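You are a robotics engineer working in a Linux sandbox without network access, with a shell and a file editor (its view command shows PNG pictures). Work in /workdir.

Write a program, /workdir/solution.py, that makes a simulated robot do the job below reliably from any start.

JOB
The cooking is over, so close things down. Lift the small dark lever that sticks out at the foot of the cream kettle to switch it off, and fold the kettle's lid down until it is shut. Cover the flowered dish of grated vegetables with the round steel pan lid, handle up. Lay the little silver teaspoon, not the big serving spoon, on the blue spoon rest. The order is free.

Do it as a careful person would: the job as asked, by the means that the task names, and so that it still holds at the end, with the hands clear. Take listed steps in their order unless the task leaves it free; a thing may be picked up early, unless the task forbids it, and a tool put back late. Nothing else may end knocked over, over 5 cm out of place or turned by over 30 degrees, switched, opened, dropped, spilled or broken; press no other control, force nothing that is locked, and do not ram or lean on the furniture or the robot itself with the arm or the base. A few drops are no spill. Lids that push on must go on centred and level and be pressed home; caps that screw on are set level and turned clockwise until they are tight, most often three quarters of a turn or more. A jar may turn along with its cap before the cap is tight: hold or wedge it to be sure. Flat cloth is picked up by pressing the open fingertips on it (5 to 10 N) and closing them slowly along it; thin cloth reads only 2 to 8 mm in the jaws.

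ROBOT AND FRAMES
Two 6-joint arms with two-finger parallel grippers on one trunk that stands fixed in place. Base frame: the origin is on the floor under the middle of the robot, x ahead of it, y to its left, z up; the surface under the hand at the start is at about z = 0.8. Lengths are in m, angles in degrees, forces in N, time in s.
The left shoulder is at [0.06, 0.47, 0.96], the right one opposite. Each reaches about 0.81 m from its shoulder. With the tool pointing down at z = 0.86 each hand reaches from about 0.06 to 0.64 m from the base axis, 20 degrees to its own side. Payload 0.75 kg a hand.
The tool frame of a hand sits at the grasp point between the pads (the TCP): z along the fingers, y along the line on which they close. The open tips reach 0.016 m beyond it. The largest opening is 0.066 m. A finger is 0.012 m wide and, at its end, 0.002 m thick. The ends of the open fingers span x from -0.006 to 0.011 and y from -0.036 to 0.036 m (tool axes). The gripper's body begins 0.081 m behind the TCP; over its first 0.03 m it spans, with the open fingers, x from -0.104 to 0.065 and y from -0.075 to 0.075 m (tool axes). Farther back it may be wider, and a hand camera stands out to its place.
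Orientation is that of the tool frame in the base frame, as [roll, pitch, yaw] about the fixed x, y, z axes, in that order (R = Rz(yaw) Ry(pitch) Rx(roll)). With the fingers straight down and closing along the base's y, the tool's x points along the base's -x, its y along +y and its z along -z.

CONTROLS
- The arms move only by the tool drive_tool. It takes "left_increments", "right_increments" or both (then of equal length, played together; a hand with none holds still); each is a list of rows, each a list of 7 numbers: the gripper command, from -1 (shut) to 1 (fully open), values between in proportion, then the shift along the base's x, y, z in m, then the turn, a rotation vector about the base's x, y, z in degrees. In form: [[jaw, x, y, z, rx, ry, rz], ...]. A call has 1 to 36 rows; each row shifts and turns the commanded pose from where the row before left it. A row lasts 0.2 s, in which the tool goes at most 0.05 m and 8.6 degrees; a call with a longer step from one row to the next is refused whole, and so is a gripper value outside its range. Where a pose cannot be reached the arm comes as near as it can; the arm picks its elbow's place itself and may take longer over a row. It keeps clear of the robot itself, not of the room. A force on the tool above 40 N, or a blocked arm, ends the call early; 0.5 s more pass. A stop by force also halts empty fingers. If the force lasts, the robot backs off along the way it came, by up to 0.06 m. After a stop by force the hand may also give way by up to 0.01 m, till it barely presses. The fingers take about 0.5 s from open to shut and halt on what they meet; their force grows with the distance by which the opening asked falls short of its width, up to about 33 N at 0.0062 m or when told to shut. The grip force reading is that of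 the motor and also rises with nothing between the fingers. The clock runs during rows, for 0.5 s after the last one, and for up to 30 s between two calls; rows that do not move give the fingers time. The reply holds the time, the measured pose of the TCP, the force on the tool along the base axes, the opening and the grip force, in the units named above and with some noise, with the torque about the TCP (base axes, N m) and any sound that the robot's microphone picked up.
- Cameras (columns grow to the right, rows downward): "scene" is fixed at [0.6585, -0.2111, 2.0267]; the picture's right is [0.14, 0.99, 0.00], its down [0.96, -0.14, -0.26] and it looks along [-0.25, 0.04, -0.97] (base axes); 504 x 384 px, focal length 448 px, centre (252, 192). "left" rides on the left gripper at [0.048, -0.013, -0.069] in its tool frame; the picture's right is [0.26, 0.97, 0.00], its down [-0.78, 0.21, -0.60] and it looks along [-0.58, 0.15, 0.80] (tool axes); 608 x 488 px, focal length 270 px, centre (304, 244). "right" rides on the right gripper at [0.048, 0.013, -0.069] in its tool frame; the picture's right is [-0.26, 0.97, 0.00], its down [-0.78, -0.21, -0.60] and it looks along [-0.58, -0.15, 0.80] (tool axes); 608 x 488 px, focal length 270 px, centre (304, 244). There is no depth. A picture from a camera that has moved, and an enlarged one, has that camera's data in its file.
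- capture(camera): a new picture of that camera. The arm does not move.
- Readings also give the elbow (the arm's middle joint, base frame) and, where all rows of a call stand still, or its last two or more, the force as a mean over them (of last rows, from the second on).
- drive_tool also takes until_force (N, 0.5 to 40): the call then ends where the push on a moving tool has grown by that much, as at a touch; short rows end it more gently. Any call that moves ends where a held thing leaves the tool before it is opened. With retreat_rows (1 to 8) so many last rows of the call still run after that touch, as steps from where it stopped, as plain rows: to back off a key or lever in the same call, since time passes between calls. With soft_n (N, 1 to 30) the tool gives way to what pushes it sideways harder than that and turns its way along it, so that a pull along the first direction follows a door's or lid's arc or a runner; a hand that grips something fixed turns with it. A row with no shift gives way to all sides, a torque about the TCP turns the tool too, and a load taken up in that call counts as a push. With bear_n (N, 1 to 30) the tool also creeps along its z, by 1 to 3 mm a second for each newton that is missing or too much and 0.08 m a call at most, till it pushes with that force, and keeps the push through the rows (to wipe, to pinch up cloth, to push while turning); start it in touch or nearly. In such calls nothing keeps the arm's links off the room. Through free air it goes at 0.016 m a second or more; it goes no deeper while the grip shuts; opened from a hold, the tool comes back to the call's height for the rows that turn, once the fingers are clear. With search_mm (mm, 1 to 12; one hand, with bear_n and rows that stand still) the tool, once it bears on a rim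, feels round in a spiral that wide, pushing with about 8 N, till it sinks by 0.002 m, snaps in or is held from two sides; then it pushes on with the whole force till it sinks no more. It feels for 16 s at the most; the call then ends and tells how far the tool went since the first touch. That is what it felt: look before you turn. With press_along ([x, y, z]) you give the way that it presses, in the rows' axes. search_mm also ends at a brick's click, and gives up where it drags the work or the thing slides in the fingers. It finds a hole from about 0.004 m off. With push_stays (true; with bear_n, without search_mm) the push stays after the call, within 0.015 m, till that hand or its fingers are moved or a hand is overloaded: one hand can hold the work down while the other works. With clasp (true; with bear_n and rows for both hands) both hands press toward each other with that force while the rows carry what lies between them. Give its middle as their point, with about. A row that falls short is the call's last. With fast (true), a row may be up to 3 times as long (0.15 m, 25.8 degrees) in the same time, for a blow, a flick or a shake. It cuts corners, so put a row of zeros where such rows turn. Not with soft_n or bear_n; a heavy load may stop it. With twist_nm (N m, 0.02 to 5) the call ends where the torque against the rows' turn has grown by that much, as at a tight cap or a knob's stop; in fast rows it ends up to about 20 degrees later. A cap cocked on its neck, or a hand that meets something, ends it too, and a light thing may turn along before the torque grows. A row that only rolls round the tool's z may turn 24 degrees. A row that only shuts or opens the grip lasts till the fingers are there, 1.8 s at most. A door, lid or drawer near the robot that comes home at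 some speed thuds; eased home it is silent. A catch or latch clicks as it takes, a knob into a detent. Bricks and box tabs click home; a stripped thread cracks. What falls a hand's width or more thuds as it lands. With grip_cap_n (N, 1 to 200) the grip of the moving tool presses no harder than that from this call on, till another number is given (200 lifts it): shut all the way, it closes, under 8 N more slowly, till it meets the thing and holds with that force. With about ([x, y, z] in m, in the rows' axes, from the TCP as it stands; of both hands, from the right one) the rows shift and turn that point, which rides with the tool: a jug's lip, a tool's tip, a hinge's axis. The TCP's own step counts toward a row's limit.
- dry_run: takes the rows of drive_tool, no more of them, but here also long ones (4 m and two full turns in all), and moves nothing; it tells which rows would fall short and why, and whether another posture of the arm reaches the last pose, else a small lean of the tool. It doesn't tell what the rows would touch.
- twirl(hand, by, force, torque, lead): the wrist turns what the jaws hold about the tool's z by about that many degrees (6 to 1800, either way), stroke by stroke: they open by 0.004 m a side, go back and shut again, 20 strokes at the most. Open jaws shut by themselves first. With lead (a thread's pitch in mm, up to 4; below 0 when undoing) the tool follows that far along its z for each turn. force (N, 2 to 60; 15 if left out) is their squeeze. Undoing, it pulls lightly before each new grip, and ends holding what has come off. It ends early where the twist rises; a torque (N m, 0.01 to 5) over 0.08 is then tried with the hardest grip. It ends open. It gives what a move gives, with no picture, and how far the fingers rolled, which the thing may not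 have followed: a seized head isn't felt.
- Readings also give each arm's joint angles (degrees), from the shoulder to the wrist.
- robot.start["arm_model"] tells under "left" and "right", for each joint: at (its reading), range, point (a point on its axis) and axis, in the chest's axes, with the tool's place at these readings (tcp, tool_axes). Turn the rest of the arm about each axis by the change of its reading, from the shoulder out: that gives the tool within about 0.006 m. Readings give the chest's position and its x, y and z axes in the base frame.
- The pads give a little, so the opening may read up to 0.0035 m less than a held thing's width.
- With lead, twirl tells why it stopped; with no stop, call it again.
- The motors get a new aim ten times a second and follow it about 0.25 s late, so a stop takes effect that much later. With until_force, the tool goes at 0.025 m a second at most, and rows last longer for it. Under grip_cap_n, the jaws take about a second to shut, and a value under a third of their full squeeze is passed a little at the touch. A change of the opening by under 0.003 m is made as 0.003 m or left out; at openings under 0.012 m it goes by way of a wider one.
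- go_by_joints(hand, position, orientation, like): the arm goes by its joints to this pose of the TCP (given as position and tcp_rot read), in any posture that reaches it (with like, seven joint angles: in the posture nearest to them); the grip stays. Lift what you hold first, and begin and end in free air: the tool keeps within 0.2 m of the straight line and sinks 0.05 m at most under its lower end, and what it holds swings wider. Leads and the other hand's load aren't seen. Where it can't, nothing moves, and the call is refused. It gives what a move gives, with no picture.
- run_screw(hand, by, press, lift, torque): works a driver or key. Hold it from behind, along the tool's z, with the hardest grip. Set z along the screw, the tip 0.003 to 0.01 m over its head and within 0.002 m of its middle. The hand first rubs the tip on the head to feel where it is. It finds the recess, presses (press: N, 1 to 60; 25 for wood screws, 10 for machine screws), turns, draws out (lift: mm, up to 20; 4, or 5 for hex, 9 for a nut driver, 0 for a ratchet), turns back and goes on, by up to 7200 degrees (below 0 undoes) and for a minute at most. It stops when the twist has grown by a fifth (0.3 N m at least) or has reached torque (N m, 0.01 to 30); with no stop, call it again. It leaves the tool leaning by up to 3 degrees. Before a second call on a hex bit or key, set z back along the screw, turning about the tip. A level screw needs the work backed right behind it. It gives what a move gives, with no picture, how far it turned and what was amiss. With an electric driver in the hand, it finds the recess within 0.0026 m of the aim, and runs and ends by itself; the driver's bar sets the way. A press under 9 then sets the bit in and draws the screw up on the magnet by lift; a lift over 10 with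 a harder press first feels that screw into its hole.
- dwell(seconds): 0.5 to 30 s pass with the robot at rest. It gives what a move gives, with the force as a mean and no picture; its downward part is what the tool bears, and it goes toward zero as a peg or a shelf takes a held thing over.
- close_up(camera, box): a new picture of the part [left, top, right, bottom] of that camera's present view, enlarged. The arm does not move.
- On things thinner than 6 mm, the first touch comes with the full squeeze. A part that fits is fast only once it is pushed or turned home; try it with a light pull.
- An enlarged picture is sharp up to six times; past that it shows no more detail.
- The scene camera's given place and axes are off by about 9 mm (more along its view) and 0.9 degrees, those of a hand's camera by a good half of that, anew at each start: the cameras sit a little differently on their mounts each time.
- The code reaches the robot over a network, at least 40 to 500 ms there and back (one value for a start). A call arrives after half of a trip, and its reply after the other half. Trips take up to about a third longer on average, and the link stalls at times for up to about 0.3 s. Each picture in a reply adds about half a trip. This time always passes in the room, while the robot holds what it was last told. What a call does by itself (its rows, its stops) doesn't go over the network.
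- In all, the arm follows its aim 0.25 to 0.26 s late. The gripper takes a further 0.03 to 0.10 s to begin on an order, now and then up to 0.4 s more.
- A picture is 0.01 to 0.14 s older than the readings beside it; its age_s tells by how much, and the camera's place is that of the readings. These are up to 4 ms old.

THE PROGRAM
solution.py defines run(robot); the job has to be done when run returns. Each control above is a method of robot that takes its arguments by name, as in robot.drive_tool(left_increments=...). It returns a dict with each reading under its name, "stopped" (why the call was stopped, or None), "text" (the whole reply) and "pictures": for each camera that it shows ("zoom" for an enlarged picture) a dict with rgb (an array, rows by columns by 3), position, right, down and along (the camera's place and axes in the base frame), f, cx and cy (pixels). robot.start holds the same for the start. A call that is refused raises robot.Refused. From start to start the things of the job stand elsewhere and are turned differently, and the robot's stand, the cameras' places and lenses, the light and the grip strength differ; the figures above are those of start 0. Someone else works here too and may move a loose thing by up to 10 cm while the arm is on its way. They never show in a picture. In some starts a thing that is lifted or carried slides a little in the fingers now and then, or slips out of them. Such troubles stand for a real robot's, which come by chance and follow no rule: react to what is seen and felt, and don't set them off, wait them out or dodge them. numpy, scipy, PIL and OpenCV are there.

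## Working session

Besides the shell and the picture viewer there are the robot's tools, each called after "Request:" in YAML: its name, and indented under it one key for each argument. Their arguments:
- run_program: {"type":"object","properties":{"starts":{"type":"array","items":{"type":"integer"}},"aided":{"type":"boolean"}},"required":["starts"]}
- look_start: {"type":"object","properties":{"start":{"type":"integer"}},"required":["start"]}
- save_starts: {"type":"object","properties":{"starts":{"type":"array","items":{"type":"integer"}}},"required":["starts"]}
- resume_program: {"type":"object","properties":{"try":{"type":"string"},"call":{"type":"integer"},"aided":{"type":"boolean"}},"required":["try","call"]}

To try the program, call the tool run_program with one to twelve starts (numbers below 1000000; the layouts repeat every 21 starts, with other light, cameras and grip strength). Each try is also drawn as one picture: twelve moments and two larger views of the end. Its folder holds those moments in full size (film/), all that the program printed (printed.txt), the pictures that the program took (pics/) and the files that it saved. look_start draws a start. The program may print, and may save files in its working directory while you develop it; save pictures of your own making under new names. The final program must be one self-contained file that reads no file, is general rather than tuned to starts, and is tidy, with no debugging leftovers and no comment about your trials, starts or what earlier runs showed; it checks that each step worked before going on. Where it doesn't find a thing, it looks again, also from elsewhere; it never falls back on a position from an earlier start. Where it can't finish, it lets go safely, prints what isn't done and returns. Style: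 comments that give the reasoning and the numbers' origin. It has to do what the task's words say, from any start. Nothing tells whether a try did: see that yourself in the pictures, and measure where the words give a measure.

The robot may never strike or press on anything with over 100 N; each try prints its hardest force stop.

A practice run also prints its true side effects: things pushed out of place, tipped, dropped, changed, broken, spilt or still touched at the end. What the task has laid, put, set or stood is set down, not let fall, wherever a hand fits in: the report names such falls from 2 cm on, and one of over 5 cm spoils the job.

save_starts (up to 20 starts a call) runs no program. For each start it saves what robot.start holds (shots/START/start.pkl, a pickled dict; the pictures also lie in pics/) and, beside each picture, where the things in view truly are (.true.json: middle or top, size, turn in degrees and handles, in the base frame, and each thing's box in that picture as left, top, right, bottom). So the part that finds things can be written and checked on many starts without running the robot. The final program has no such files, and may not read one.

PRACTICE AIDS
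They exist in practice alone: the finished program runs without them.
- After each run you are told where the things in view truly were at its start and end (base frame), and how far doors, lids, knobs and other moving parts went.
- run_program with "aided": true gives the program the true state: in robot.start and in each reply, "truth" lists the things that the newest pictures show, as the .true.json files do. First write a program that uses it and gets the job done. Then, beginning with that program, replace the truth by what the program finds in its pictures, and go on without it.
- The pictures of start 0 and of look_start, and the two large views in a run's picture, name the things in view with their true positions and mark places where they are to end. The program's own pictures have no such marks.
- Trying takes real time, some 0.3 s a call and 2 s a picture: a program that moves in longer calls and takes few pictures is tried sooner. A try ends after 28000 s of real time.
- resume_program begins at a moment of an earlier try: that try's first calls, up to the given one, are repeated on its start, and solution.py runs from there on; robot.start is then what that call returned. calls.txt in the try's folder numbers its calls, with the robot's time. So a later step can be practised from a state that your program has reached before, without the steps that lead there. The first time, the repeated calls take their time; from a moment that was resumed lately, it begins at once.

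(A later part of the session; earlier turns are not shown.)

Request:
run_program:
  starts: [0,3]

```text
start 0: the program ran to its end; ended at 115 s after 119 calls; force stops 0; side effects: none; picture: runs/007_start0/film.png
truly, at the start (base frame, m): kettle switch middle [0.344, -0.025, 0.829], turned to 14.0 degrees (shut 0.0, open 14.0); kettle lid middle [0.441, -0.023, 1.072], turned to 81.7 degrees (shut 0.0, open 82.0); steel pan lid middle [0.66, -0.182, 0.817], turned -90.0 degrees; flowered bowl middle [0.46, -0.2, 0.825], turned -90.0 degrees; teaspoon middle [0.281, -0.203, 0.807], turned -123.0 degrees; spoon rest middle [0.349, -0.418, 0.814], turned -77.0 degrees; place mat middle [0.362, 0.555, 0.803], turned -90.0 degrees; kettle middle [0.44, -0.002, 0.914], turned -90.0 degrees
truly, at the end (base frame, m): kettle switch middle [0.344, -0.025, 0.829], turned to 14.0 degrees (shut 0.0, open 14.0); kettle lid middle [0.441, -0.023, 1.072], turned to 81.7 degrees (shut 0.0, open 82.0); steel pan lid middle [0.66, -0.182, 0.817], turned -90.0 degrees; flowered bowl middle [0.46, -0.2, 0.825], turned -90.0 degrees; teaspoon middle [0.281, -0.203, 0.807], turned -123.0 degrees; spoon rest middle [0.349, -0.418, 0.814], turned -77.0 degrees; sponge middle [0.55, -0.38, 0.816]; trivet middle [0.635, -0.51, 0.809], turned -90.0 degrees; place mat middle [0.362, 0.555, 0.803], turned -90.0 degrees; broad wooden spoon middle [0.639, -0.07, 0.973], turned -117.0 degrees
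truly, parts that move: kettle switch turns from 0 (shut) to 14 (open) degrees: 14 at the start, 14 to 14 on the way, 14 at the end; kettle lid turns from 0 (shut) to 82 (open) degrees: 81.7 at the start, 81.7 to 81.7 on the way, 81.7 at the end; small plate knob turns from 0 (shut) to -250 (open) degrees: -0 at the start, -0 to -0 on the way, -0 at the end; large plate knob turns from 0 (shut) to -250 (open) degrees: -0 at the start, -0 to -0 on the way, -0 at the end
 -25.9, 35.1, 51.0] None []
t 104.8 cmd [ 0.2723 -0.0935  0.9159] err [-2.741  -6.8     0.4243] rerr [0.1 0.  0.3] F [-3.9, -12.5, 0.1] w 0.0659 0.1 q [67.2, 5.4, 0.0, 117.2, -25.8, 35.2, 51.3] None []
t 105.7 cmd [ 0.2697 -0.0914  0.9145] err [-3.206  -7.1283  0.6136] rerr [0.  0.2 0.3] F [-4.3, -13.5, -2.9] w 0.0659 0.0 q [67.7, 5.8, 0.0, 116.7, -25.1, 35.8, 51.5] None []
t 106.6 cmd [ 0.267  -0.0893  0.9131] err [-4.2304 -6.8366  0.9099] rerr [0.  0.  0.3] F [-4.7, -13.4, -2.0] w 0.0659 0.1 q [68.3, 6.0, 0.0, 116.5, -25.1, 36.1, 52.4] None []
t 107.5 cmd [ 0.2643 -0.0872  0.9117] err [-3.8144 -6.6242 -0.2872] rerr [ 0.2  0.1 -0.1] F [-4.4, -12.9, -1.9] w 0.0659 0.0 q [68.7, 6.6, 0.0, 116.2, -25.0, 36.3, 53.5] None []
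t 108.3 cmd [ 0.2643 -0.0872  0.9117] err [-4.0144 -6.4242  0.3128] rerr [ 0.1  0.1 -0.1] F [-4.1, -13.3, -1.6] w 0.0659 0.1 q [68.7, 6.7, 0.0, 115.9, -24.7, 36.7, 53.3] None []
t 109.2 cmd [ 0.2643 -0.0872  0.9117] err [-4.0144 -6.1242  0.5128] rerr [ 0.1  0.1 -0.1] F [-3.4, -13.2, -1.5] w 0.0659 0.0 q [68.7, 6.7, 0.0, 115.9, -24.7, 36.7, 53.3] None []
t 110.0 cmd [ 0.2643 -0.0872  0.9117] err [-3.9144 -5.9242  0.6128] rerr [ 0.2  0.2 -0.1] F [-3.9, -10.5, -1.0] w 0.0659 0.0 q [68.7, 6.7, 0.0, 115.8, -24.7, 36.7, 53.3] None []
t 112.8 cmd [ 0.4  -0.35  1.1 ] err [ -2.4   1.2 -10. ] rerr [0.1 1.8 0.4] F [0.8, 2.7, -9.1] w 0.0659 0.1 q [19.0, -23.5, 0.0, 115.8, 1.8, 49.4, -1.9] None []
t 114.6 cmd [ 0.5  -0.42  1.1 ] err [-41.9  28.8   5.4] rerr [-5.2 19.   5. ] F [1.8, -1.2, 4.2] w 0.0659 0.0 q [8.1, -24.3, 0.0, 130.8, 61.9, 7.2, -65.0] None []
time: 114.6
left_position: [0.301, 0.4702, 1.1969]
left_tcp_rot: [-179.9, -0.6, -180.0]
left_contact_force: [0.2, 0.8, 0.2]
left_moment: [0.0, -0.01, -0.02]
left_width: 0.0659
left_finger_force: 0.1
left_joint angles: [-0.1, -16.2, 0.0, 80.1, 0.1, 116.7, -0.1]
left_elbow: [0.034, 0.47, 1.2649]
right_position: [0.4581, -0.3912, 1.1054]
right_tcp_rot: [-177.1, 70.3, -162.1]
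right_contact_force: [1.8, -1.2, 4.2]
right_moment: [0.05, 0.22, 0.38]
right_width: 0.0659
right_finger_force: 0.0
right_joint angles: [8.1, -24.3, 0.0, 130.8, 61.9, 7.2, -65.0]
right_elbow: [-0.0091, -0.4801, 1.2581]
right hand out of reach, approached as far as the arm can: row 5 (row 5: the arm can't take that pose from this posture; short by 0.014 m and 6.0 degrees)
right joints allow a turn about the tool's z of: [250.0, -110.0]
chest position: [0.0, -0.0, 0.9599]
chest axes: [[1.0, 0.0, 0.0], [0.0, 1.0, 0.0], [0.0, 0.0, 1.0]]

start 3: the program ran to its end; ended at 112 s after 119 calls; force stops 0; side effects: none; picture: runs/007_start3/film.png
truly, at the start (base frame, m): kettle switch middle [0.394, -0.025, 0.829], turned to 14.0 degrees (shut 0.0, open 14.0); kettle lid middle [0.491, -0.023, 1.072], turned to 81.7 degrees (shut 0.0, open 82.0); steel pan lid middle [0.71, -0.182, 0.817], turned -90.0 degrees; flowered bowl middle [0.51, -0.2, 0.825], turned -90.0 degrees; teaspoon middle [0.314, -0.176, 0.807], turned -99.0 degrees; spoon rest middle [0.422, -0.421, 0.814], turned 79.0 degrees; place mat middle [0.412, 0.555, 0.803], turned -90.0 degrees; kettle middle [0.49, -0.001, 0.914], turned -90.0 degrees
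truly, at the end (base frame, m): kettle switch middle [0.394, -0.025, 0.829], turned to 14.0 degrees (shut 0.0, open 14.0); kettle lid middle [0.491, -0.023, 1.072], turned to 81.7 degrees (shut 0.0, open 82.0); steel pan lid middle [0.71, -0.182, 0.817], turned -90.0 degrees; flowered bowl middle [0.51, -0.2, 0.825], turned -90.0 degrees; teaspoon middle [0.314, -0.176, 0.807], turned -99.0 degrees; spoon rest middle [0.422, -0.421, 0.814], turned 79.0 degrees; sponge middle [0.6, -0.38, 0.816]; trivet middle [0.685, -0.51, 0.809], turned -90.0 degrees; place mat middle [0.412, 0.555, 0.803], turned -90.0 degrees
truly, parts that move: kettle switch turns from 0 (shut) to 14 (open) degrees: 14 at the start, 14 to 14 on the way, 14 at the end; kettle lid turns from 0 (shut) to 82 (open) degrees: 81.7 at the start, 81.7 to 81.7 on the way, 81.7 at the end; small plate knob turns from 0 (shut) to -250 (open) degrees: -0 at the start, -0 to -0 on the way, -0 at the end
4.8, 51.5] None []
t 102.1 cmd [ 0.2723 -0.0935  0.9159] err [-3.3349 -5.0936  0.3229] rerr [ 0.2 -0.3  0.3] F [-4.1, -11.9, -1.7] w 0.0659 0.0 q [67.6, 5.6, 0.0, 117.1, -26.5, 35.2, 52.3] None []
t 102.9 cmd [ 0.2697 -0.0914  0.9145] err [-3.5979 -5.7198  0.4118] rerr [ 0.3 -0.1 -0. ] F [-3.7, -13.1, -1.4] w 0.0659 0.1 q [67.9, 5.9, 0.0, 116.8, -25.9, 35.6, 52.7] None []
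t 104.0 cmd [ 0.267  -0.0893  0.9131] err [-3.2203 -6.1259  0.3075] rerr [ 0.3 -0.   0.1] F [-3.1, -10.9, -1.2] w 0.0659 0.1 q [68.2, 6.2, 0.0, 116.5, -25.4, 35.8, 52.8] None []
t 104.8 cmd [ 0.2643 -0.0872  0.9117] err [-3.1023 -6.0113 -0.0901] rerr [ 0.2 -0.   0.4] F [-3.7, -12.2, -0.9] w 0.0659 0.1 q [68.6, 6.7, 0.0, 116.0, -24.9, 36.2, 52.9] None []
t 105.7 cmd [ 0.2643 -0.0872  0.9117] err [-3.1023 -5.8113  0.0099] rerr [ 0.2 -0.   0.4] F [-4.0, -11.9, -0.8] w 0.0659 0.1 q [68.6, 6.7, 0.0, 116.0, -24.9, 36.2, 52.9] None []
t 106.5 cmd [ 0.2643 -0.0872  0.9117] err [-3.1023 -5.6113  0.2099] rerr [ 0.2 -0.   0.4] F [-3.7, -10.3, -1.0] w 0.0659 0.0 q [68.6, 6.7, 0.0, 116.0, -24.9, 36.2, 52.9] None []
t 107.4 cmd [ 0.2643 -0.0872  0.9117] err [-3.1023 -5.5113  0.5099] rerr [ 0.2 -0.   0.4] F [-2.7, -10.1, -0.7] w 0.0659 0.1 q [68.6, 6.7, 0.0, 115.9, -24.9, 36.3, 52.9] None []
t 110.0 cmd [ 0.4  -0.35  1.1 ] err [-2.1  0.8 -9.4] rerr [0.1 1.4 0.3] F [1.2, 2.7, -8.3] w 0.0659 0.2 q [19.0, -23.6, 0.0, 116.0, 1.6, 49.0, -1.7] None []
t 112.0 cmd [ 0.5  -0.42  1.1 ] err [-42.8  28.2   5.7] rerr [-5.4 18.8  4.5] F [1.2, -0.7, 2.5] w 0.0659 0.1 q [8.4, -24.5, 0.0, 131.1, 61.0, 6.3, -64.2] None []
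time: 112.0
left_position: [0.3006, 0.4698, 1.1962]
left_tcp_rot: [179.8, -0.4, -180.0]
left_contact_force: [-0.2, -0.4, 0.1]
left_moment: [0.01, -0.02, 0.02]
left_width: 0.0659
left_finger_force: 0.0
left_joint angles: [0.3, -16.4, 0.0, 80.4, -0.2, 116.4, 0.1]
left_elbow: [0.0321, 0.4702, 1.2649]
right_position: [0.4572, -0.3918, 1.1057]
right_tcp_rot: [-176.3, 70.5, -161.8]
right_contact_force: [1.2, -0.7, 2.5]
right_moment: [0.01, 0.01, 0.04]
right_width: 0.0659
right_finger_force: 0.1
right_joint angles: [8.4, -24.5, 0.0, 131.1, 61.0, 6.3, -64.2]
right_elbow: [-0.0099, -0.48, 1.258]
right hand out of reach, approached as far as the arm can: row 5 (row 5: the arm can't take that pose from this posture; short by 0.014 m and 6.0 degrees)
right joints allow a turn about the tool's z of: [250.0, -110.0]
chest position: [0.0001, -0.0, 0.96]
chest axes: [[1.0, 0.0, 0.0], [0.0, 1.0, 0.0], [0.0, 0.0, 1.0]]
```

```bash
cd /workdir; cat > tmp/a.py <<'E'
import pickle,numpy as np,glob
np.set_printoptions(precision=1,suppress=True,linewidth=250)
for f in sorted(glob.glob('runs/007*/out.pkl')):
  log=pickle.load(open(f,'rb'))
  for L in log:
    c=np.array([l[0] for l in L]); r=np.array([l[1] for l in L])
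    print(r[0])
    for j in range(6): print(j,' '.join('%4.1f'%v for v in (c-r)[:,j]))
E
python3 tmp/a.py; tail -22 runs/007_start0/printed.txt | cut -c1-300
```

```text
[  9.4  -6.6 124.6   1.1  62.    9.1]
0  0.8  0.5  1.0  0.7  0.8  1.0  0.7  0.9  0.4  0.4  0.5  0.7  0.7  0.4  0.6  0.5  0.7  0.7  1.0  0.8  0.8  0.7  1.1  1.0  1.1  1.2  1.1  1.1  1.1  0.9  1.0  0.9  0.8  0.8  0.8  0.8  0.8
1  1.7  1.5  1.4  1.4  1.4  1.4  1.7  1.6  1.1  0.7  0.3 -0.1 -0.5 -0.3 -0.3 -0.4 -0.0 -0.1 -0.1 -0.3 -0.3 -0.2  0.2  0.6  1.0  1.4  1.4  1.5  1.4  1.5  1.4  1.5  1.4  1.3  1.2  1.2  1.2
2 -0.9 -1.2 -1.1 -1.2 -1.1 -1.2 -1.4 -1.3 -0.8 -0.4 -0.0 -0.0  0.1 -0.1 -0.2 -0.1 -0.5 -0.4 -0.4 -0.3 -0.4 -0.4 -0.8 -1.2 -1.5 -1.3 -1.2 -1.4 -1.1 -1.3 -1.2 -1.4 -1.4 -1.1 -1.0 -1.0 -0.9
3 -0.7 -0.6 -0.7 -0.6 -0.6 -0.7 -0.3 -0.5 -0.6 -0.6 -0.7 -0.6 -1.0 -0.6 -0.9 -0.7 -0.9 -0.8 -1.1 -1.1 -1.0 -0.9 -0.5 -0.7 -0.6 -0.5 -0.5 -0.6 -0.6 -0.5 -0.6 -0.5 -0.5 -0.5 -0.5 -0.6 -0.6
4 -0.3 -0.2 -0.2 -0.0 -0.2 -0.1  0.2  0.1 -0.4 -0.3 -0.7 -0.6 -0.7 -0.6 -0.4 -0.7 -0.3 -0.5 -0.5 -0.5 -0.5 -0.4 -0.0  0.2  0.3 -0.1 -0.1 -0.0 -0.2 -0.0 -0.1  0.2  0.3  0.2  0.2  0.2  0.2
5  1.0  0.9  1.2  0.9  1.3  1.2  1.0  0.9  0.5  0.2  0.5  0.8  0.7  0.5  0.6  0.6  1.2  1.0  1.1  1.1  1.2  0.9  1.3  1.4  1.7  1.5  1.2  1.6  1.3  1.1  1.5  1.2  0.9  1.1  1.1  1.1  1.1
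[ 18.4  22.8  93.5  15.   31.4 -22.1]
0  0.7  0.7  0.7  0.6  0.6  0.4  0.5  0.5  0.2  0.1  0.0  0.1  0.3  0.2  0.2  0.3  0.4  0.3  0.4  0.5  0.2  0.3  0.4  0.4  0.5  0.5  0.6  0.8  0.7  0.8  0.8  0.6  0.6  0.6  0.6  0.6  0.6
1  0.9  1.0  0.8  0.9  0.9  0.9  0.7  0.8  0.4 -0.0 -0.4 -0.8 -1.2 -1.5 -1.5 -1.5 -1.5 -1.6 -1.4 -1.4 -1.4 -1.4 -0.9 -0.5 -0.1  0.3  0.6  0.6  0.5  0.7  0.7  0.8  1.0  0.9  0.9  0.9  0.9
2 -1.9 -2.0 -1.9 -1.9 -1.8 -1.8 -1.7 -1.8 -1.4 -1.0 -0.9 -0.5 -0.7 -0.9 -0.7 -0.8 -0.8 -0.5 -1.0 -0.8 -0.5 -0.7 -1.1 -1.5 -1.4 -1.3 -1.4 -1.2 -1.2 -1.3 -1.5 -1.5 -1.9 -1.9 -1.8 -1.8 -1.7
3 -2.0 -2.0 -2.1 -1.8 -1.9 -1.4 -1.6 -1.6 -2.0 -1.5 -1.4 -1.7 -2.0 -1.9 -1.8 -2.1 -2.6 -2.4 -2.6 -2.3 -1.9 -2.2 -2.0 -2.0 -1.8 -1.4 -1.7 -2.0 -2.0 -2.1 -2.0 -1.6 -1.6 -1.6 -1.6 -1.6 -1.6
4 -0.1  0.4  0.2  0.4  0.4  0.4  0.4  0.3 -0.0 -0.3 -0.1 -0.5 -0.5 -0.4 -0.5 -0.1 -0.3 -0.7 -0.2 -0.0 -0.4 -0.3  0.1  0.3  0.1  0.1  0.2 -0.2 -0.2 -0.4 -0.1 -0.1  0.3  0.3  0.3  0.3  0.3
5  2.3  2.4  2.4  2.4  2.5  1.4  1.7  1.7  1.6  1.6  1.2  1.3  1.8  1.9  1.5  1.9  2.5  2.3  2.3  2.2  1.9  2.1  2.2  2.4  1.9  1.7  2.1  2.4  2.4  2.6  2.7  1.7  1.9  2.1  2.1  2.1  2.1
[ 65.9   4.8 118.  -26.3  34.1  49.6]
0  0.6  0.2  0.0  0.1  0.1  0.1  0.1  0.0 -0.4 -0.5 -0.3 -0.5 -0.3 -0.2 -0.1 -0.2 -0.1 -0.2  0.0  0.0 -0.1  0.1  0.2  0.2  0.1  0.2  0.1  0.0 -0.1  0.0  0.1  0.0 -0.2 -0.2 -0.2 -0.2 -0.2
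1  1.1  0.9  0.9  1.2  1.1  1.1  1.0  1.1  0.7  0.3 -0.1 -0.5 -0.7 -0.9 -0.7 -0.8 -0.6 -0.7 -0.4 -0.4 -0.4 -0.5  0.1  0.5  0.9  1.2  1.2  1.3  1.2  1.0  1.3  1.3  1.5  1.3  1.2  1.2  1.2
2 -1.7 -1.6 -1.4 -1.8 -1.4 -1.4 -1.2 -1.4 -0.9 -0.9 -0.9 -0.6 -0.8 -0.7 -0.7 -0.5 -0.6 -0.8 -0.9 -0.8 -0.7 -0.5 -1.0 -1.4 -1.6 -1.6 -1.7 -1.7 -1.7 -1.4 -1.7 -1.6 -1.8 -1.9 -1.6 -1.6 -1.5
3 -0.3  0.3  0.2  0.3 -0.1  0.2 -0.4 -0.0 -0.3  0.1 -0.3 -0.1 -0.2 -0.3 -0.5 -0.5 -0.9 -0.2 -0.5 -0.6 -0.6 -1.0 -0.4 -0.3  0.1 -0.4 -0.2 -0.1  0.1 -0.3 -0.0 -0.3  0.1  0.4  0.1  0.1  0.1
4  0.9  1.1  0.5  0.9  0.4  0.6  0.1  0.4 -0.1  0.2  0.4  0.0  0.2  0.2  0.3  0.1  0.0  0.1  0.3  0.2  0.1  0.1  0.4  0.4  0.6  0.6  0.6  0.5  0.6  0.3  0.6  0.4  0.5  0.7  0.3  0.3  0.3
5  1.2  0.1 -0.2  0.1  0.4  0.2  0.5  0.3 -0.1 -0.5 -0.0 -0.5 -0.3 -0.2 -0.0  0.3  0.6  0.2  0.4  0.3  0.4  0.8  0.9  0.7  0.2  0.5  0.2  0.4  0.2  0.2  0.3  0.5 -0.0 -0.7 -0.5 -0.5 -0.5
[  9.5  -6.3 124.6   0.8  61.6   9.4]
0  0.7  0.9  0.5  0.8  0.7  0.6  0.7  0.7  0.5  0.4  0.2  0.4  0.5  0.4  0.7  0.7  0.5  0.6  0.4  0.8  0.7  0.5  0.9  0.9  0.8  0.8  0.7  0.9  0.8  0.8  0.7  0.8  0.6  0.8  0.8  0.8  0.8
1  1.3  1.4  1.3  1.3  1.5  1.4  1.3  1.5  1.0  0.6  0.2 -0.2 -0.4 -0.3  0.0 -0.3 -0.2 -0.2  0.0 -0.2 -0.1 -0.2  0.3  0.7  1.1  1.2  1.4  1.4  1.4  1.4  1.5  1.4  1.3  1.5  1.5  1.5  1.4
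2 -0.9 -1.2 -1.3 -1.3 -1.4 -1.4 -1.3 -1.5 -1.1 -0.7 -0.5 -0.4 -0.3 -0.3 -0.6 -0.3 -0.3 -0.5 -0.5 -0.4 -0.3 -0.4 -0.8 -1.2 -1.4 -1.1 -1.3 -1.3 -1.4 -1.2 -1.4 -1.4 -1.3 -1.5 -1.4 -1.4 -1.4
3 -0.4 -0.7 -0.3 -0.5 -0.5 -0.4 -0.3 -0.3 -0.7 -0.7 -0.4 -0.6 -0.7 -0.5 -0.8 -1.0 -0.9 -0.8 -0.8 -1.1 -1.1 -0.7 -0.4 -0.4 -0.5 -0.3 -0.3 -0.5 -0.5 -0.4 -0.3 -0.6 -0.4 -0.4 -0.4 -0.4 -0.4
4  0.1  0.3  0.2  0.2  0.3  0.4  0.3  0.6  0.1 -0.3 -0.2 -0.3 -0.5 -0.4 -0.1 -0.5 -0.5 -0.3 -0.3 -0.4 -0.4 -0.6 -0.2 -0.0  0.2 -0.0  0.3  0.3  0.4  0.1  0.4  0.4  0.3  0.4  0.4  0.4  0.4
5  0.7  1.1  0.8  1.0  1.0  0.6  0.9  0.7  0.5  0.7  0.3  0.4  0.8  0.4  0.6  1.0  0.6  0.8  0.8  1.2  0.8  0.6  1.1  1.0  1.2  0.9  1.0  1.2  0.8  1.1  0.8  1.1  0.6  1.0  1.0  1.0  1.0
[ 18.6  22.9  93.4  15.   30.9 -21.9]
0  0.6  0.7  0.6  0.5  0.5  0.5  0.6  0.6  0.3  0.3  0.2  0.3  0.3  0.2  0.2  0.4  0.4  0.5  0.4  0.2  0.3  0.2  0.7  0.7  0.7  0.6  0.6  0.7  0.7  0.6  0.5  0.5  0.6  0.5  0.5  0.5  0.5
1  0.7  0.7  0.6  0.8  0.7  0.7  0.7  0.7  0.3 -0.1 -0.5 -0.9 -1.3 -1.6 -1.5 -1.6 -1.6 -1.6 -1.6 -1.6 -1.5 -1.5 -1.1 -0.7 -0.2  0.2  0.6  0.5  0.7  0.6  0.7  0.8  0.7  0.7  0.6  0.6  0.6
2 -1.7 -1.8 -1.7 -1.7 -1.7 -1.9 -1.8 -2.0 -1.4 -1.0 -0.8 -0.9 -0.8 -0.7 -0.7 -0.5 -0.6 -0.7 -0.7 -0.6 -0.6 -0.6 -1.0 -1.4 -1.5 -1.6 -1.4 -1.4 -1.6 -1.5 -1.8 -1.9 -1.7 -1.7 -1.6 -1.6 -1.5
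3 -2.0 -2.1 -1.8 -1.4 -1.3 -1.3 -1.7 -1.8 -1.7 -2.0 -1.8 -2.3 -2.0 -1.6 -1.3 -1.8 -2.5 -2.8 -2.5 -1.6 -2.0 -1.9 -2.1 -1.9 -2.2 -1.8 -1.6 -1.9 -1.8 -1.5 -1.5 -1.7 -2.0 -1.7 -1.7 -1.7 -1.7
4  0.3  0.4  0.5  0.3  0.4  0.6  0.4  0.7  0.1 -0.3 -0.3 -0.1 -0.2 -0.3 -0.3 -0.5 -0.4 -0.4 -0.3 -0.3 -0.5 -0.4 -0.3  0.1  0.2  0.3  0.0 -0.1  0.1  0.2  0.5  0.7  0.4  0.3  0.3  0.3  0.2
5  2.1  2.7  1.9  1.5  1.5  1.6  2.0  2.2  1.6  1.7  1.6  2.1  1.7  1.7  1.3  2.0  2.1  2.6  2.0  1.7  2.1  1.7  2.2  2.4  2.5  2.1  2.0  2.3  2.4  1.7  1.7  1.8  1.8  2.1  2.1  2.1  2.1
[ 66.5   4.5 117.9 -26.8  34.7  50.7]
0  0.1 -0.0 -0.1 -0.1 -0.2  0.1 -0.1 -0.1 -0.2 -0.3 -0.4 -0.3 -0.2 -0.4 -0.3 -0.2 -0.2 -0.2 -0.2 -0.1 -0.1 -0.2  0.2  0.2  0.1  0.1  0.1  0.2  0.1 -0.0 -0.2 -0.1 -0.0 -0.0 -0.0 -0.0 -0.0
1  1.4  1.2  1.1  1.1  1.2  1.2  1.2  1.2  0.7  0.3 -0.1 -0.5 -0.5 -0.5 -0.6 -0.6 -0.7 -0.6 -0.5 -0.6 -0.7 -0.7 -0.3  0.1  0.5  0.9  1.1  1.2  1.1  1.0  1.1  1.2  1.3  1.2  1.2  1.2  1.2
2 -1.6 -1.4 -1.3 -1.4 -1.5 -1.6 -1.7 -1.6 -1.2 -0.8 -0.6 -0.6 -0.9 -0.9 -0.7 -0.7 -0.5 -0.7 -0.7 -0.6 -0.5 -0.4 -0.8 -1.2 -1.4 -1.5 -1.2 -1.6 -1.6 -1.5 -1.6 -1.7 -1.8 -1.7 -1.7 -1.7 -1.6
3  0.1  0.0  0.2  0.3  0.5  0.2  0.4  0.5 -0.1  0.0  0.2 -0.3 -0.4  0.3 -0.2 -0.3 -0.6 -0.3 -0.4 -0.6 -0.7 -0.8 -0.6 -0.5 -0.2 -0.3 -0.4 -0.2  0.2  0.4  0.6  0.4  0.3  0.2  0.2  0.2  0.2
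4  0.3  0.4  0.3  0.4  0.4  0.7  0.7  0.8  0.5  0.2  0.1  0.0  0.3  0.2  0.0  0.0 -0.2  0.0  0.1  0.2  0.1 -0.2  0.2  0.4  0.4  0.7  0.3  0.6  0.7  0.6  0.6  0.6  0.8  0.8  0.8  0.8  0.7
5  0.1  0.4  0.1 -0.1 -0.5 -0.1 -0.4 -0.6 -0.3 -0.5 -0.6  0.0 -0.1 -0.4 -0.3  0.0  0.2  0.2  0.2  0.3  0.2  0.2  0.6  0.6  0.2  0.3  0.2  0.1  0.0 -0.3 -0.7 -0.7 -0.4 -0.1 -0.1 -0.1 -0.1
t 114.6 cmd [ 0.5  -0.42  1.1 ] err [-41.9  28.8   5.4] rerr [-5.2 19.   5. ] F [1.8, -1.2, 4.2] w 0.0659 0.0 q [8.1, -24.3, 0.0, 130.8, 61.9, 7.2, -65.0] None []
time: 114.6
left_position: [0.301, 0.4702, 1.1969]
left_tcp_rot: [-179.9, -0.6, -180.0]
left_contact_force: [0.2, 0.8, 0.2]
left_moment: [0.0, -0.01, -0.02]
left_width: 0.0659
left_finger_force: 0.1
left_joint angles: [-0.1, -16.2, 0.0, 80.1, 0.1, 116.7, -0.1]
left_elbow: [0.034, 0.47, 1.2649]
right_position: [0.4581, -0.3912, 1.1054]
right_tcp_rot: [-177.1, 70.3, -162.1]
right_contact_force: [1.8, -1.2, 4.2]
right_moment: [0.05, 0.22, 0.38]
right_width: 0.0659
right_finger_force: 0.0
right_joint angles: [8.1, -24.3, 0.0, 130.8, 61.9, 7.2, -65.0]
right_elbow: [-0.0091, -0.4801, 1.2581]
right hand out of reach, approached as far as the arm can: row 5 (row 5: the arm can't take that pose from this posture; short by 0.014 m and 6.0 degrees)
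right joints allow a turn about the tool's z of: [250.0, -110.0]
chest position: [0.0, -0.0, 0.9599]
chest axes: [[1.0, 0.0, 0.0], [0.0, 1.0, 0.0], [0.0, 0.0, 1.0]]
```

```bash
cd /workdir; cat > tmp/a.py <<'E'
import sys,pickle,time; sys.path.insert(0,'dev')
from v0 import *
rows=[]
for S in (0,2,3):
    st,tiles,out=pickle.load(open(f'runs/006_start{S}/out.pkl','rb'))
    r=[]
    for o in out[:4]:
        im=o['pictures']['right']['rgb']; print(o['read']['right_width'])
        r.append(cv2.resize((255*(im[110:330,130:450]/255.)**0.6).astype(np.uint8),None,fx=1.4,fy=1.4,interpolation=cv2.INTER_CUBIC))
    rows.append(np.hstack(r))
cv2.imwrite('tmp/m.png',np.vstack(rows)[...,::-1])
st,tiles,out=pickle.load(open(f'runs/006_start0/out.pkl','rb'))
cv2.imwrite('tmp/m2.png',np.hstack([cv2.resize((255*(t['pictures']['zoom']['rgb'][60:370,0:370]/255.)**0.6).astype(np.uint8),None,fx=2.2,fy=2.2,interpolation=cv2.INTER_CUBIC) for t in tiles[-2:]])[...,::-1])
E
python3 tmp/a.py | head -4
```

```text
0.0659
0.0429
0.02
0.0
```

View /workdir/tmp/m.png

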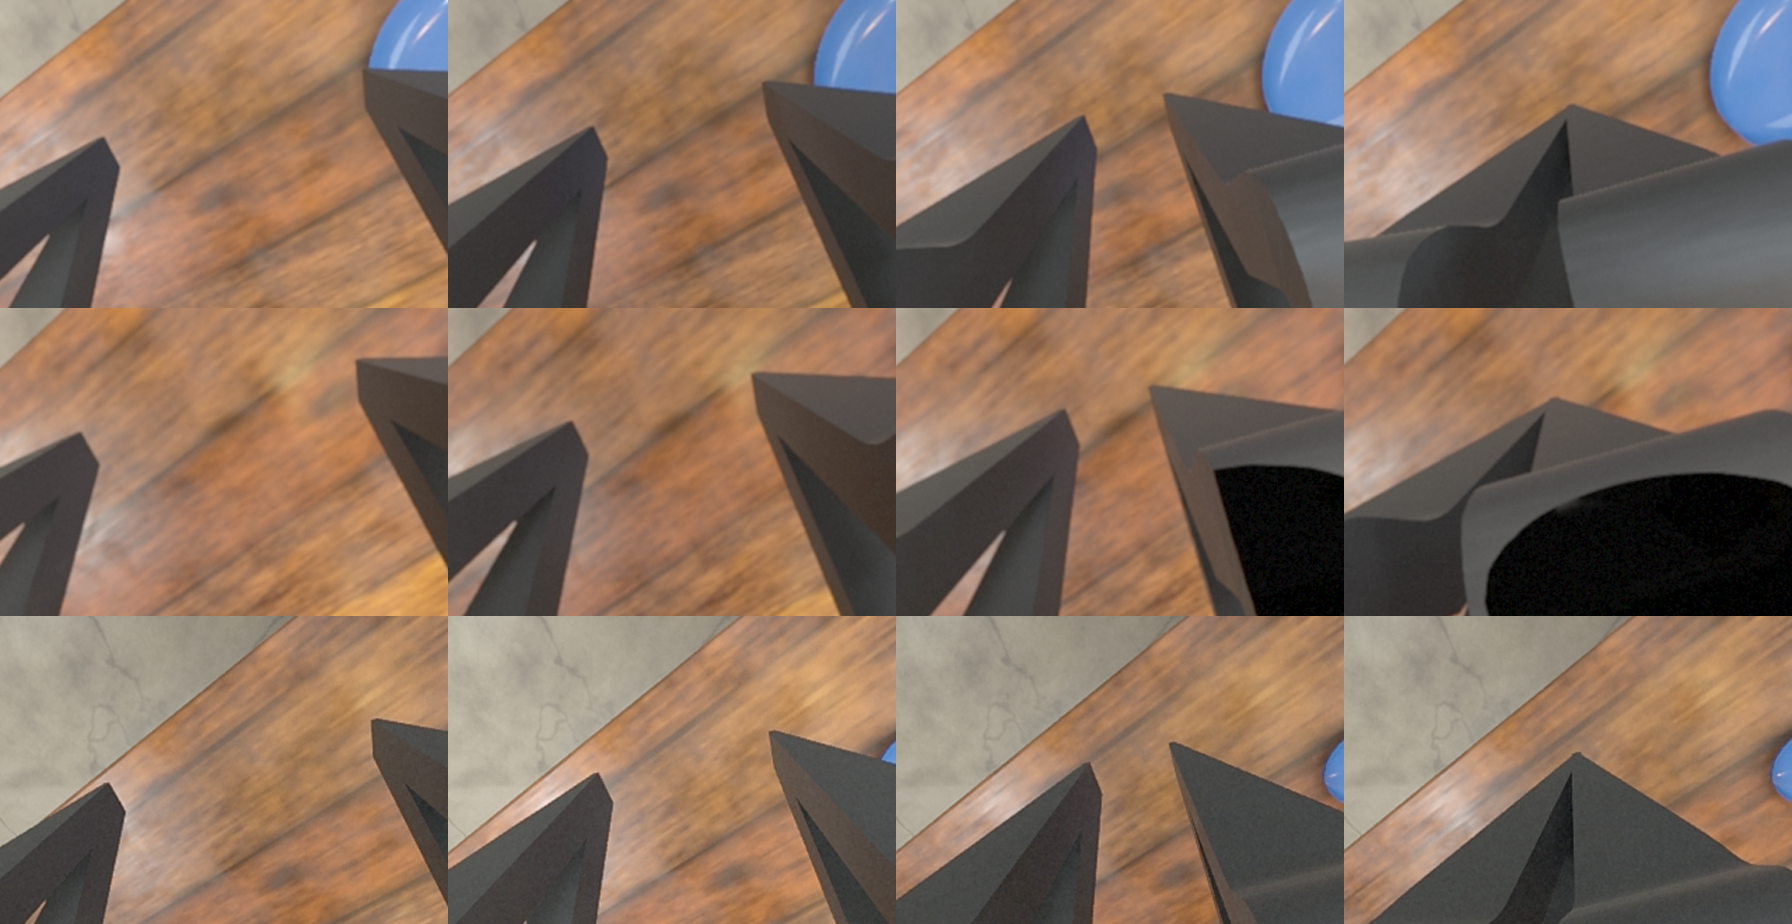

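View /workdir/tmp/m2.png

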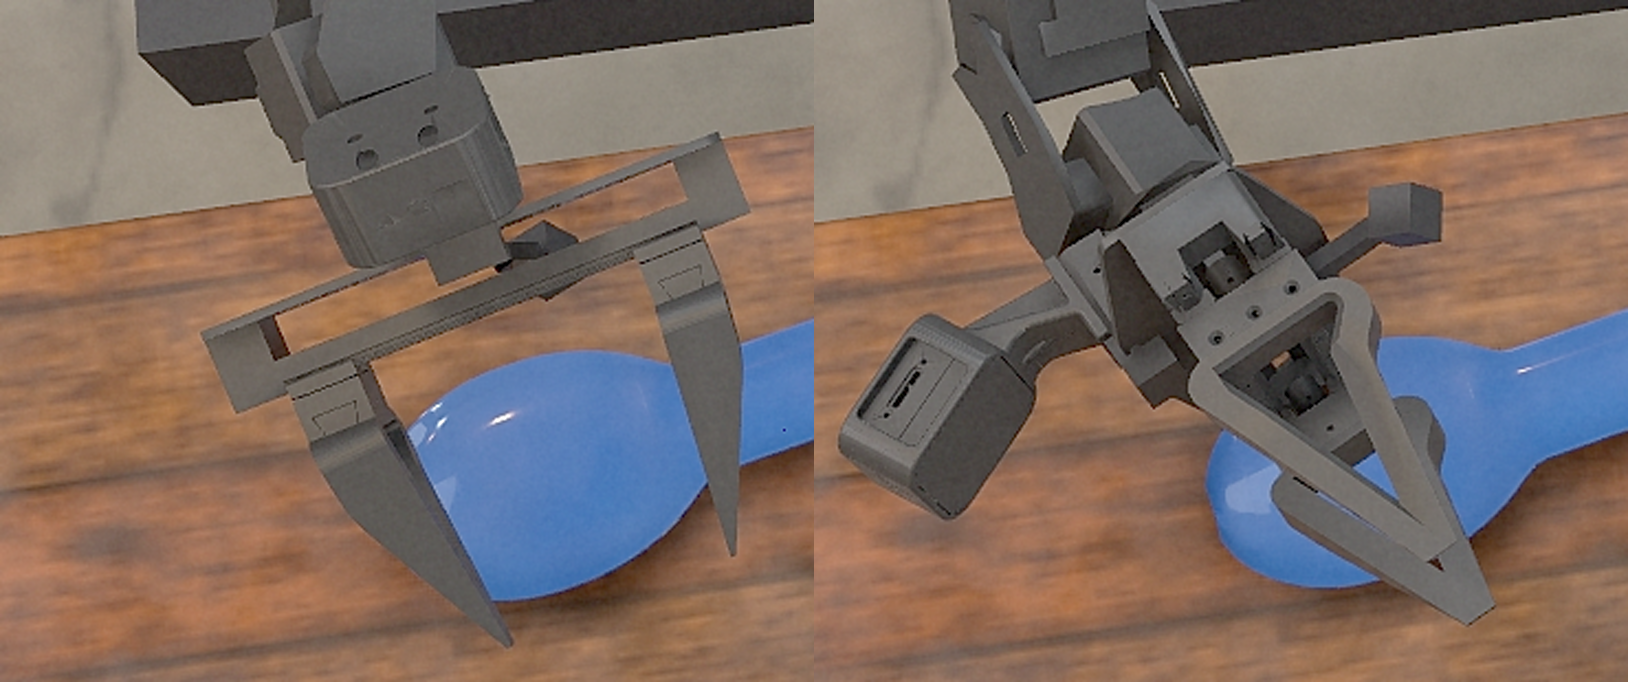

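```bash
cd /workdir; cat > tmp/fing.py <<'E'
import sys,pickle,time; sys.path.insert(0,'dev')
from v0 import *
from explib import rpy
from scipy.optimize import minimize, least_squares
from scipy.ndimage import map_coordinates
np.set_printoptions(precision=4,suppress=True,linewidth=200)
P0=np.array([0.048,0.013,-0.0685]); 
R0=Rot.from_matrix(np.array([[-.2565,.9665,0],[-.775,-.2057,-.5972],[-.5772,-.1528,.8022]]).T).as_matrix()
def segs(sh,w=0.0659):
    xa,xb,y0,th,ax,ay,bx,by=sh; out=[]
    for s in(-1,1):
        y=y0+(w-0.0659)/2
        A=np.array([xa,s*(y+th),.016]); A0=np.array([xa,s*y,.016]); B=np.array([xb,s*y,.016])
        L=[(A+0.03*np.array([ax,s*ay,-1]),A),(A0,B),(B,B+0.03*np.array([-bx,s*by,-1]))]
        out+= [(a,b) if s<0 else (b,a) for a,b in L]
    return out
def proj(P,t):
    d=(P-P0-t[:3])@(Rot.from_rotvec(t[3:]).as_matrix()@R0 if len(t)>3 else R0); return np.array([303.5,243.5])+270.4*d[...,:2]/d[...,2:]
def pts(sh,t,w=0.0659):
    U=[];N=[]
    for k,(a,b) in enumerate(segs(sh,w)):
        n=10 if k%3==1 else 16
        u=proj(a+(b-a)*np.linspace(.1,.9,n)[:,None],t); d=u[-1]-u[0]; d/=np.linalg.norm(d)
        U.append(u); N.append(np.tile([d[1],-d[0]],(n,1)))
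    return np.vstack(U),np.vstack(N)
def S(im,u): return map_coordinates(im,[u[...,1],u[...,0]],order=1,mode='nearest')
data=[]
for s in range(40):
    d=pickle.load(open(f'shots/{s}/start.pkl','rb')); data.append((s,d['pictures']['right']['rgb'],d['right_width']))
extra=[]
for i,s in enumerate((0,2,3)):
    st,tiles,out=pickle.load(open(f'runs/006_start{s}/out.pkl','rb'))
    for o in out[:2]: extra.append((s,o['pictures']['right']['rgb'],o['read']['right_width']))
sh=np.array([.0085,-.0005,.033,.001,.3,.35,.3,.1])
T={}
import itertools
Gd=np.array(list(itertools.product(np.arange(-12,13,1.5),np.arange(-12,13,1.5),np.arange(-12,13,2))))/1e3
PP=[pts(sh,t) for t in Gd]; U=np.array([p[0] for p in PP]); N=np.array([p[1] for p in PP])
for s,rgb,w in data:
    im=np.log(cv2.GaussianBlur(rgb.max(2).astype(np.float32),(0,0),2)+15)
    sc=np.minimum(S(im,U+5*N)-S(im,U-5*N),.7).mean(1)-.5*S(im,U-5*N).mean(1); T[s]=np.r_[Gd[sc.argmax()],0,0,0]
for rng in (12,6,3,3):
    E=[]
    for s,rgb,w in data+extra:
        im=cv2.GaussianBlur(rgb.max(2).astype(np.float32),(0,0),1)
        u,n=pts(sh,T[s],w); o=np.arange(-rng,rng+.1,.25)
        q=u[:,None]+o[None,:,None]*n[:,None]; g=S(im,q+n[:,None])-S(im,q-n[:,None]); E.append((u+o[g.argmax(1)][:,None]*n,n,g.max(1)>15))
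    def res(x):
        r=[]
        for (s,rgb,w),(e,n,ok) in zip(data+extra,E):
            r.append(((pts(x[:8],x[8+6*s:14+6*s],w)[0]-e)*n).sum(1)*ok)
        t=x[8:].reshape(-1,6); r.append((t/[.003,.003,.003,.005,.005,.005]*.4).ravel()); return np.concatenate(r)
    from scipy.sparse import lil_matrix
    m=84; Sp=lil_matrix((m*len(E)+240,248)); 
    for i,(s,_,_) in enumerate(data+extra): Sp[m*i:m*i+m,:8]=1; Sp[m*i:m*i+m,8+6*s:14+6*s]=1
    for i in range(240): Sp[m*len(E)+i,8+i]=1
    x=least_squares(res,np.r_[sh,np.array([T[s] for s in range(40)]).ravel()],jac_sparsity=Sp,loss='soft_l1',f_scale=.7,x_scale='jac',max_nfev=25).x
    sh=x[:8]; t=x[8:].reshape(-1,6); T=dict(enumerate(t)); r=res(x)[:m*len(E)]
    print(sh,np.median(np.abs(r)),t.mean(0),t.std(0))
print((t[:,:3]*1e3).round(1).T)
pickle.dump(T,open('tmp/mounts.pkl','wb'))
ims=[]
for s,rgb,w in data[:12]:
    im=cv2.resize(rgb[120:330,120:500],None,fx=1,fy=1); 
    for u in pts(sh,T[s],w)[0]: im[int(round(u[1]))-120 if u[1]<329 else 0,np.clip(int(round(u[0]))-120,0,379)]=(0,255,0)
    ims.append(im)
cv2.imwrite('tmp/m.png',np.vstack([np.hstack(ims[i:i+4]) for i in (0,4,8)])[...,::-1])
E
time python3 tmp/fing.py
```

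```text
[ 0.0092 -0.0008  0.033   0.002   0.2076  0.4302  0.3572  0.0985] 0.17827243811909382 [-0.0005 -0.0006 -0.0007 -0.002   0.0009  0.0012] [0.0042 0.0039 0.0042 0.014  0.0093 0.0067]
[ 0.0091 -0.0007  0.033   0.0024  0.2058  0.419   0.3586  0.0993] 0.1564438408644344 [-0.0003 -0.0004 -0.0008 -0.0011 -0.0003  0.0018] [0.0041 0.0034 0.004  0.0066 0.0064 0.0043]
[ 0.0092 -0.0006  0.033   0.0023  0.2024  0.4314  0.3599  0.0997] 0.16102797567334648 [-0.0003 -0.0004 -0.0007 -0.001  -0.0001  0.0015] [0.0041 0.0034 0.004  0.0056 0.0054 0.0045]
[ 0.0092 -0.0006  0.033   0.0024  0.2028  0.4301  0.3598  0.0996] 0.1774453291426402 [-0.0003 -0.0004 -0.0007 -0.001  -0.      0.0014] [0.0041 0.0034 0.0039 0.0055 0.0057 0.0047]
[[ -2.4  -2.1  -8.3   4.2   1.5  -3.4   0.3   0.9   8.9   0.   -2.1   0.2   3.7  -5.4   3.1   2.1   2.9  -0.5  -4.8   1.2   4.9  -1.1   3.4  -0.3  -2.4  -2.1   5.2  -2.5  -2.7   4.3 -11.4  -0.5
   -0.6  -9.1  -5.5   0.2  -1.6   2.6   4.5   3.2]
 [ -0.8   2.1   3.4   2.3  -6.5   1.1  -5.2  -0.4   3.5  -1.9  -2.9  -1.   -1.7  -3.3   1.3  -2.8   1.5  -4.   -6.9   2.1  -6.8   2.2   0.2   3.7   0.3   2.5  -3.1  -1.4  -2.   -2.9   1.9  -4.4
   -1.1   4.8   0.2   1.8  10.2  -1.    1.1  -2.5]
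 [ -2.8  -3.6   1.1   3.5  -3.    4.2   7.9  -2.6   1.9   3.6  -0.8  -2.2   1.    3.7  -6.5  -1.5  -8.3   5.    0.9   1.5   1.5  -1.9  -0.1  -3.    1.9  -2.9 -13.9  -1.1  -5.8  -5.6   3.6  -1.2
    2.8  -0.3   2.2  -1.4  -2.7  -2.3   0.7  -2.9]]
real	0m29.353s
user	0m28.933s
sys	0m0.460s
```

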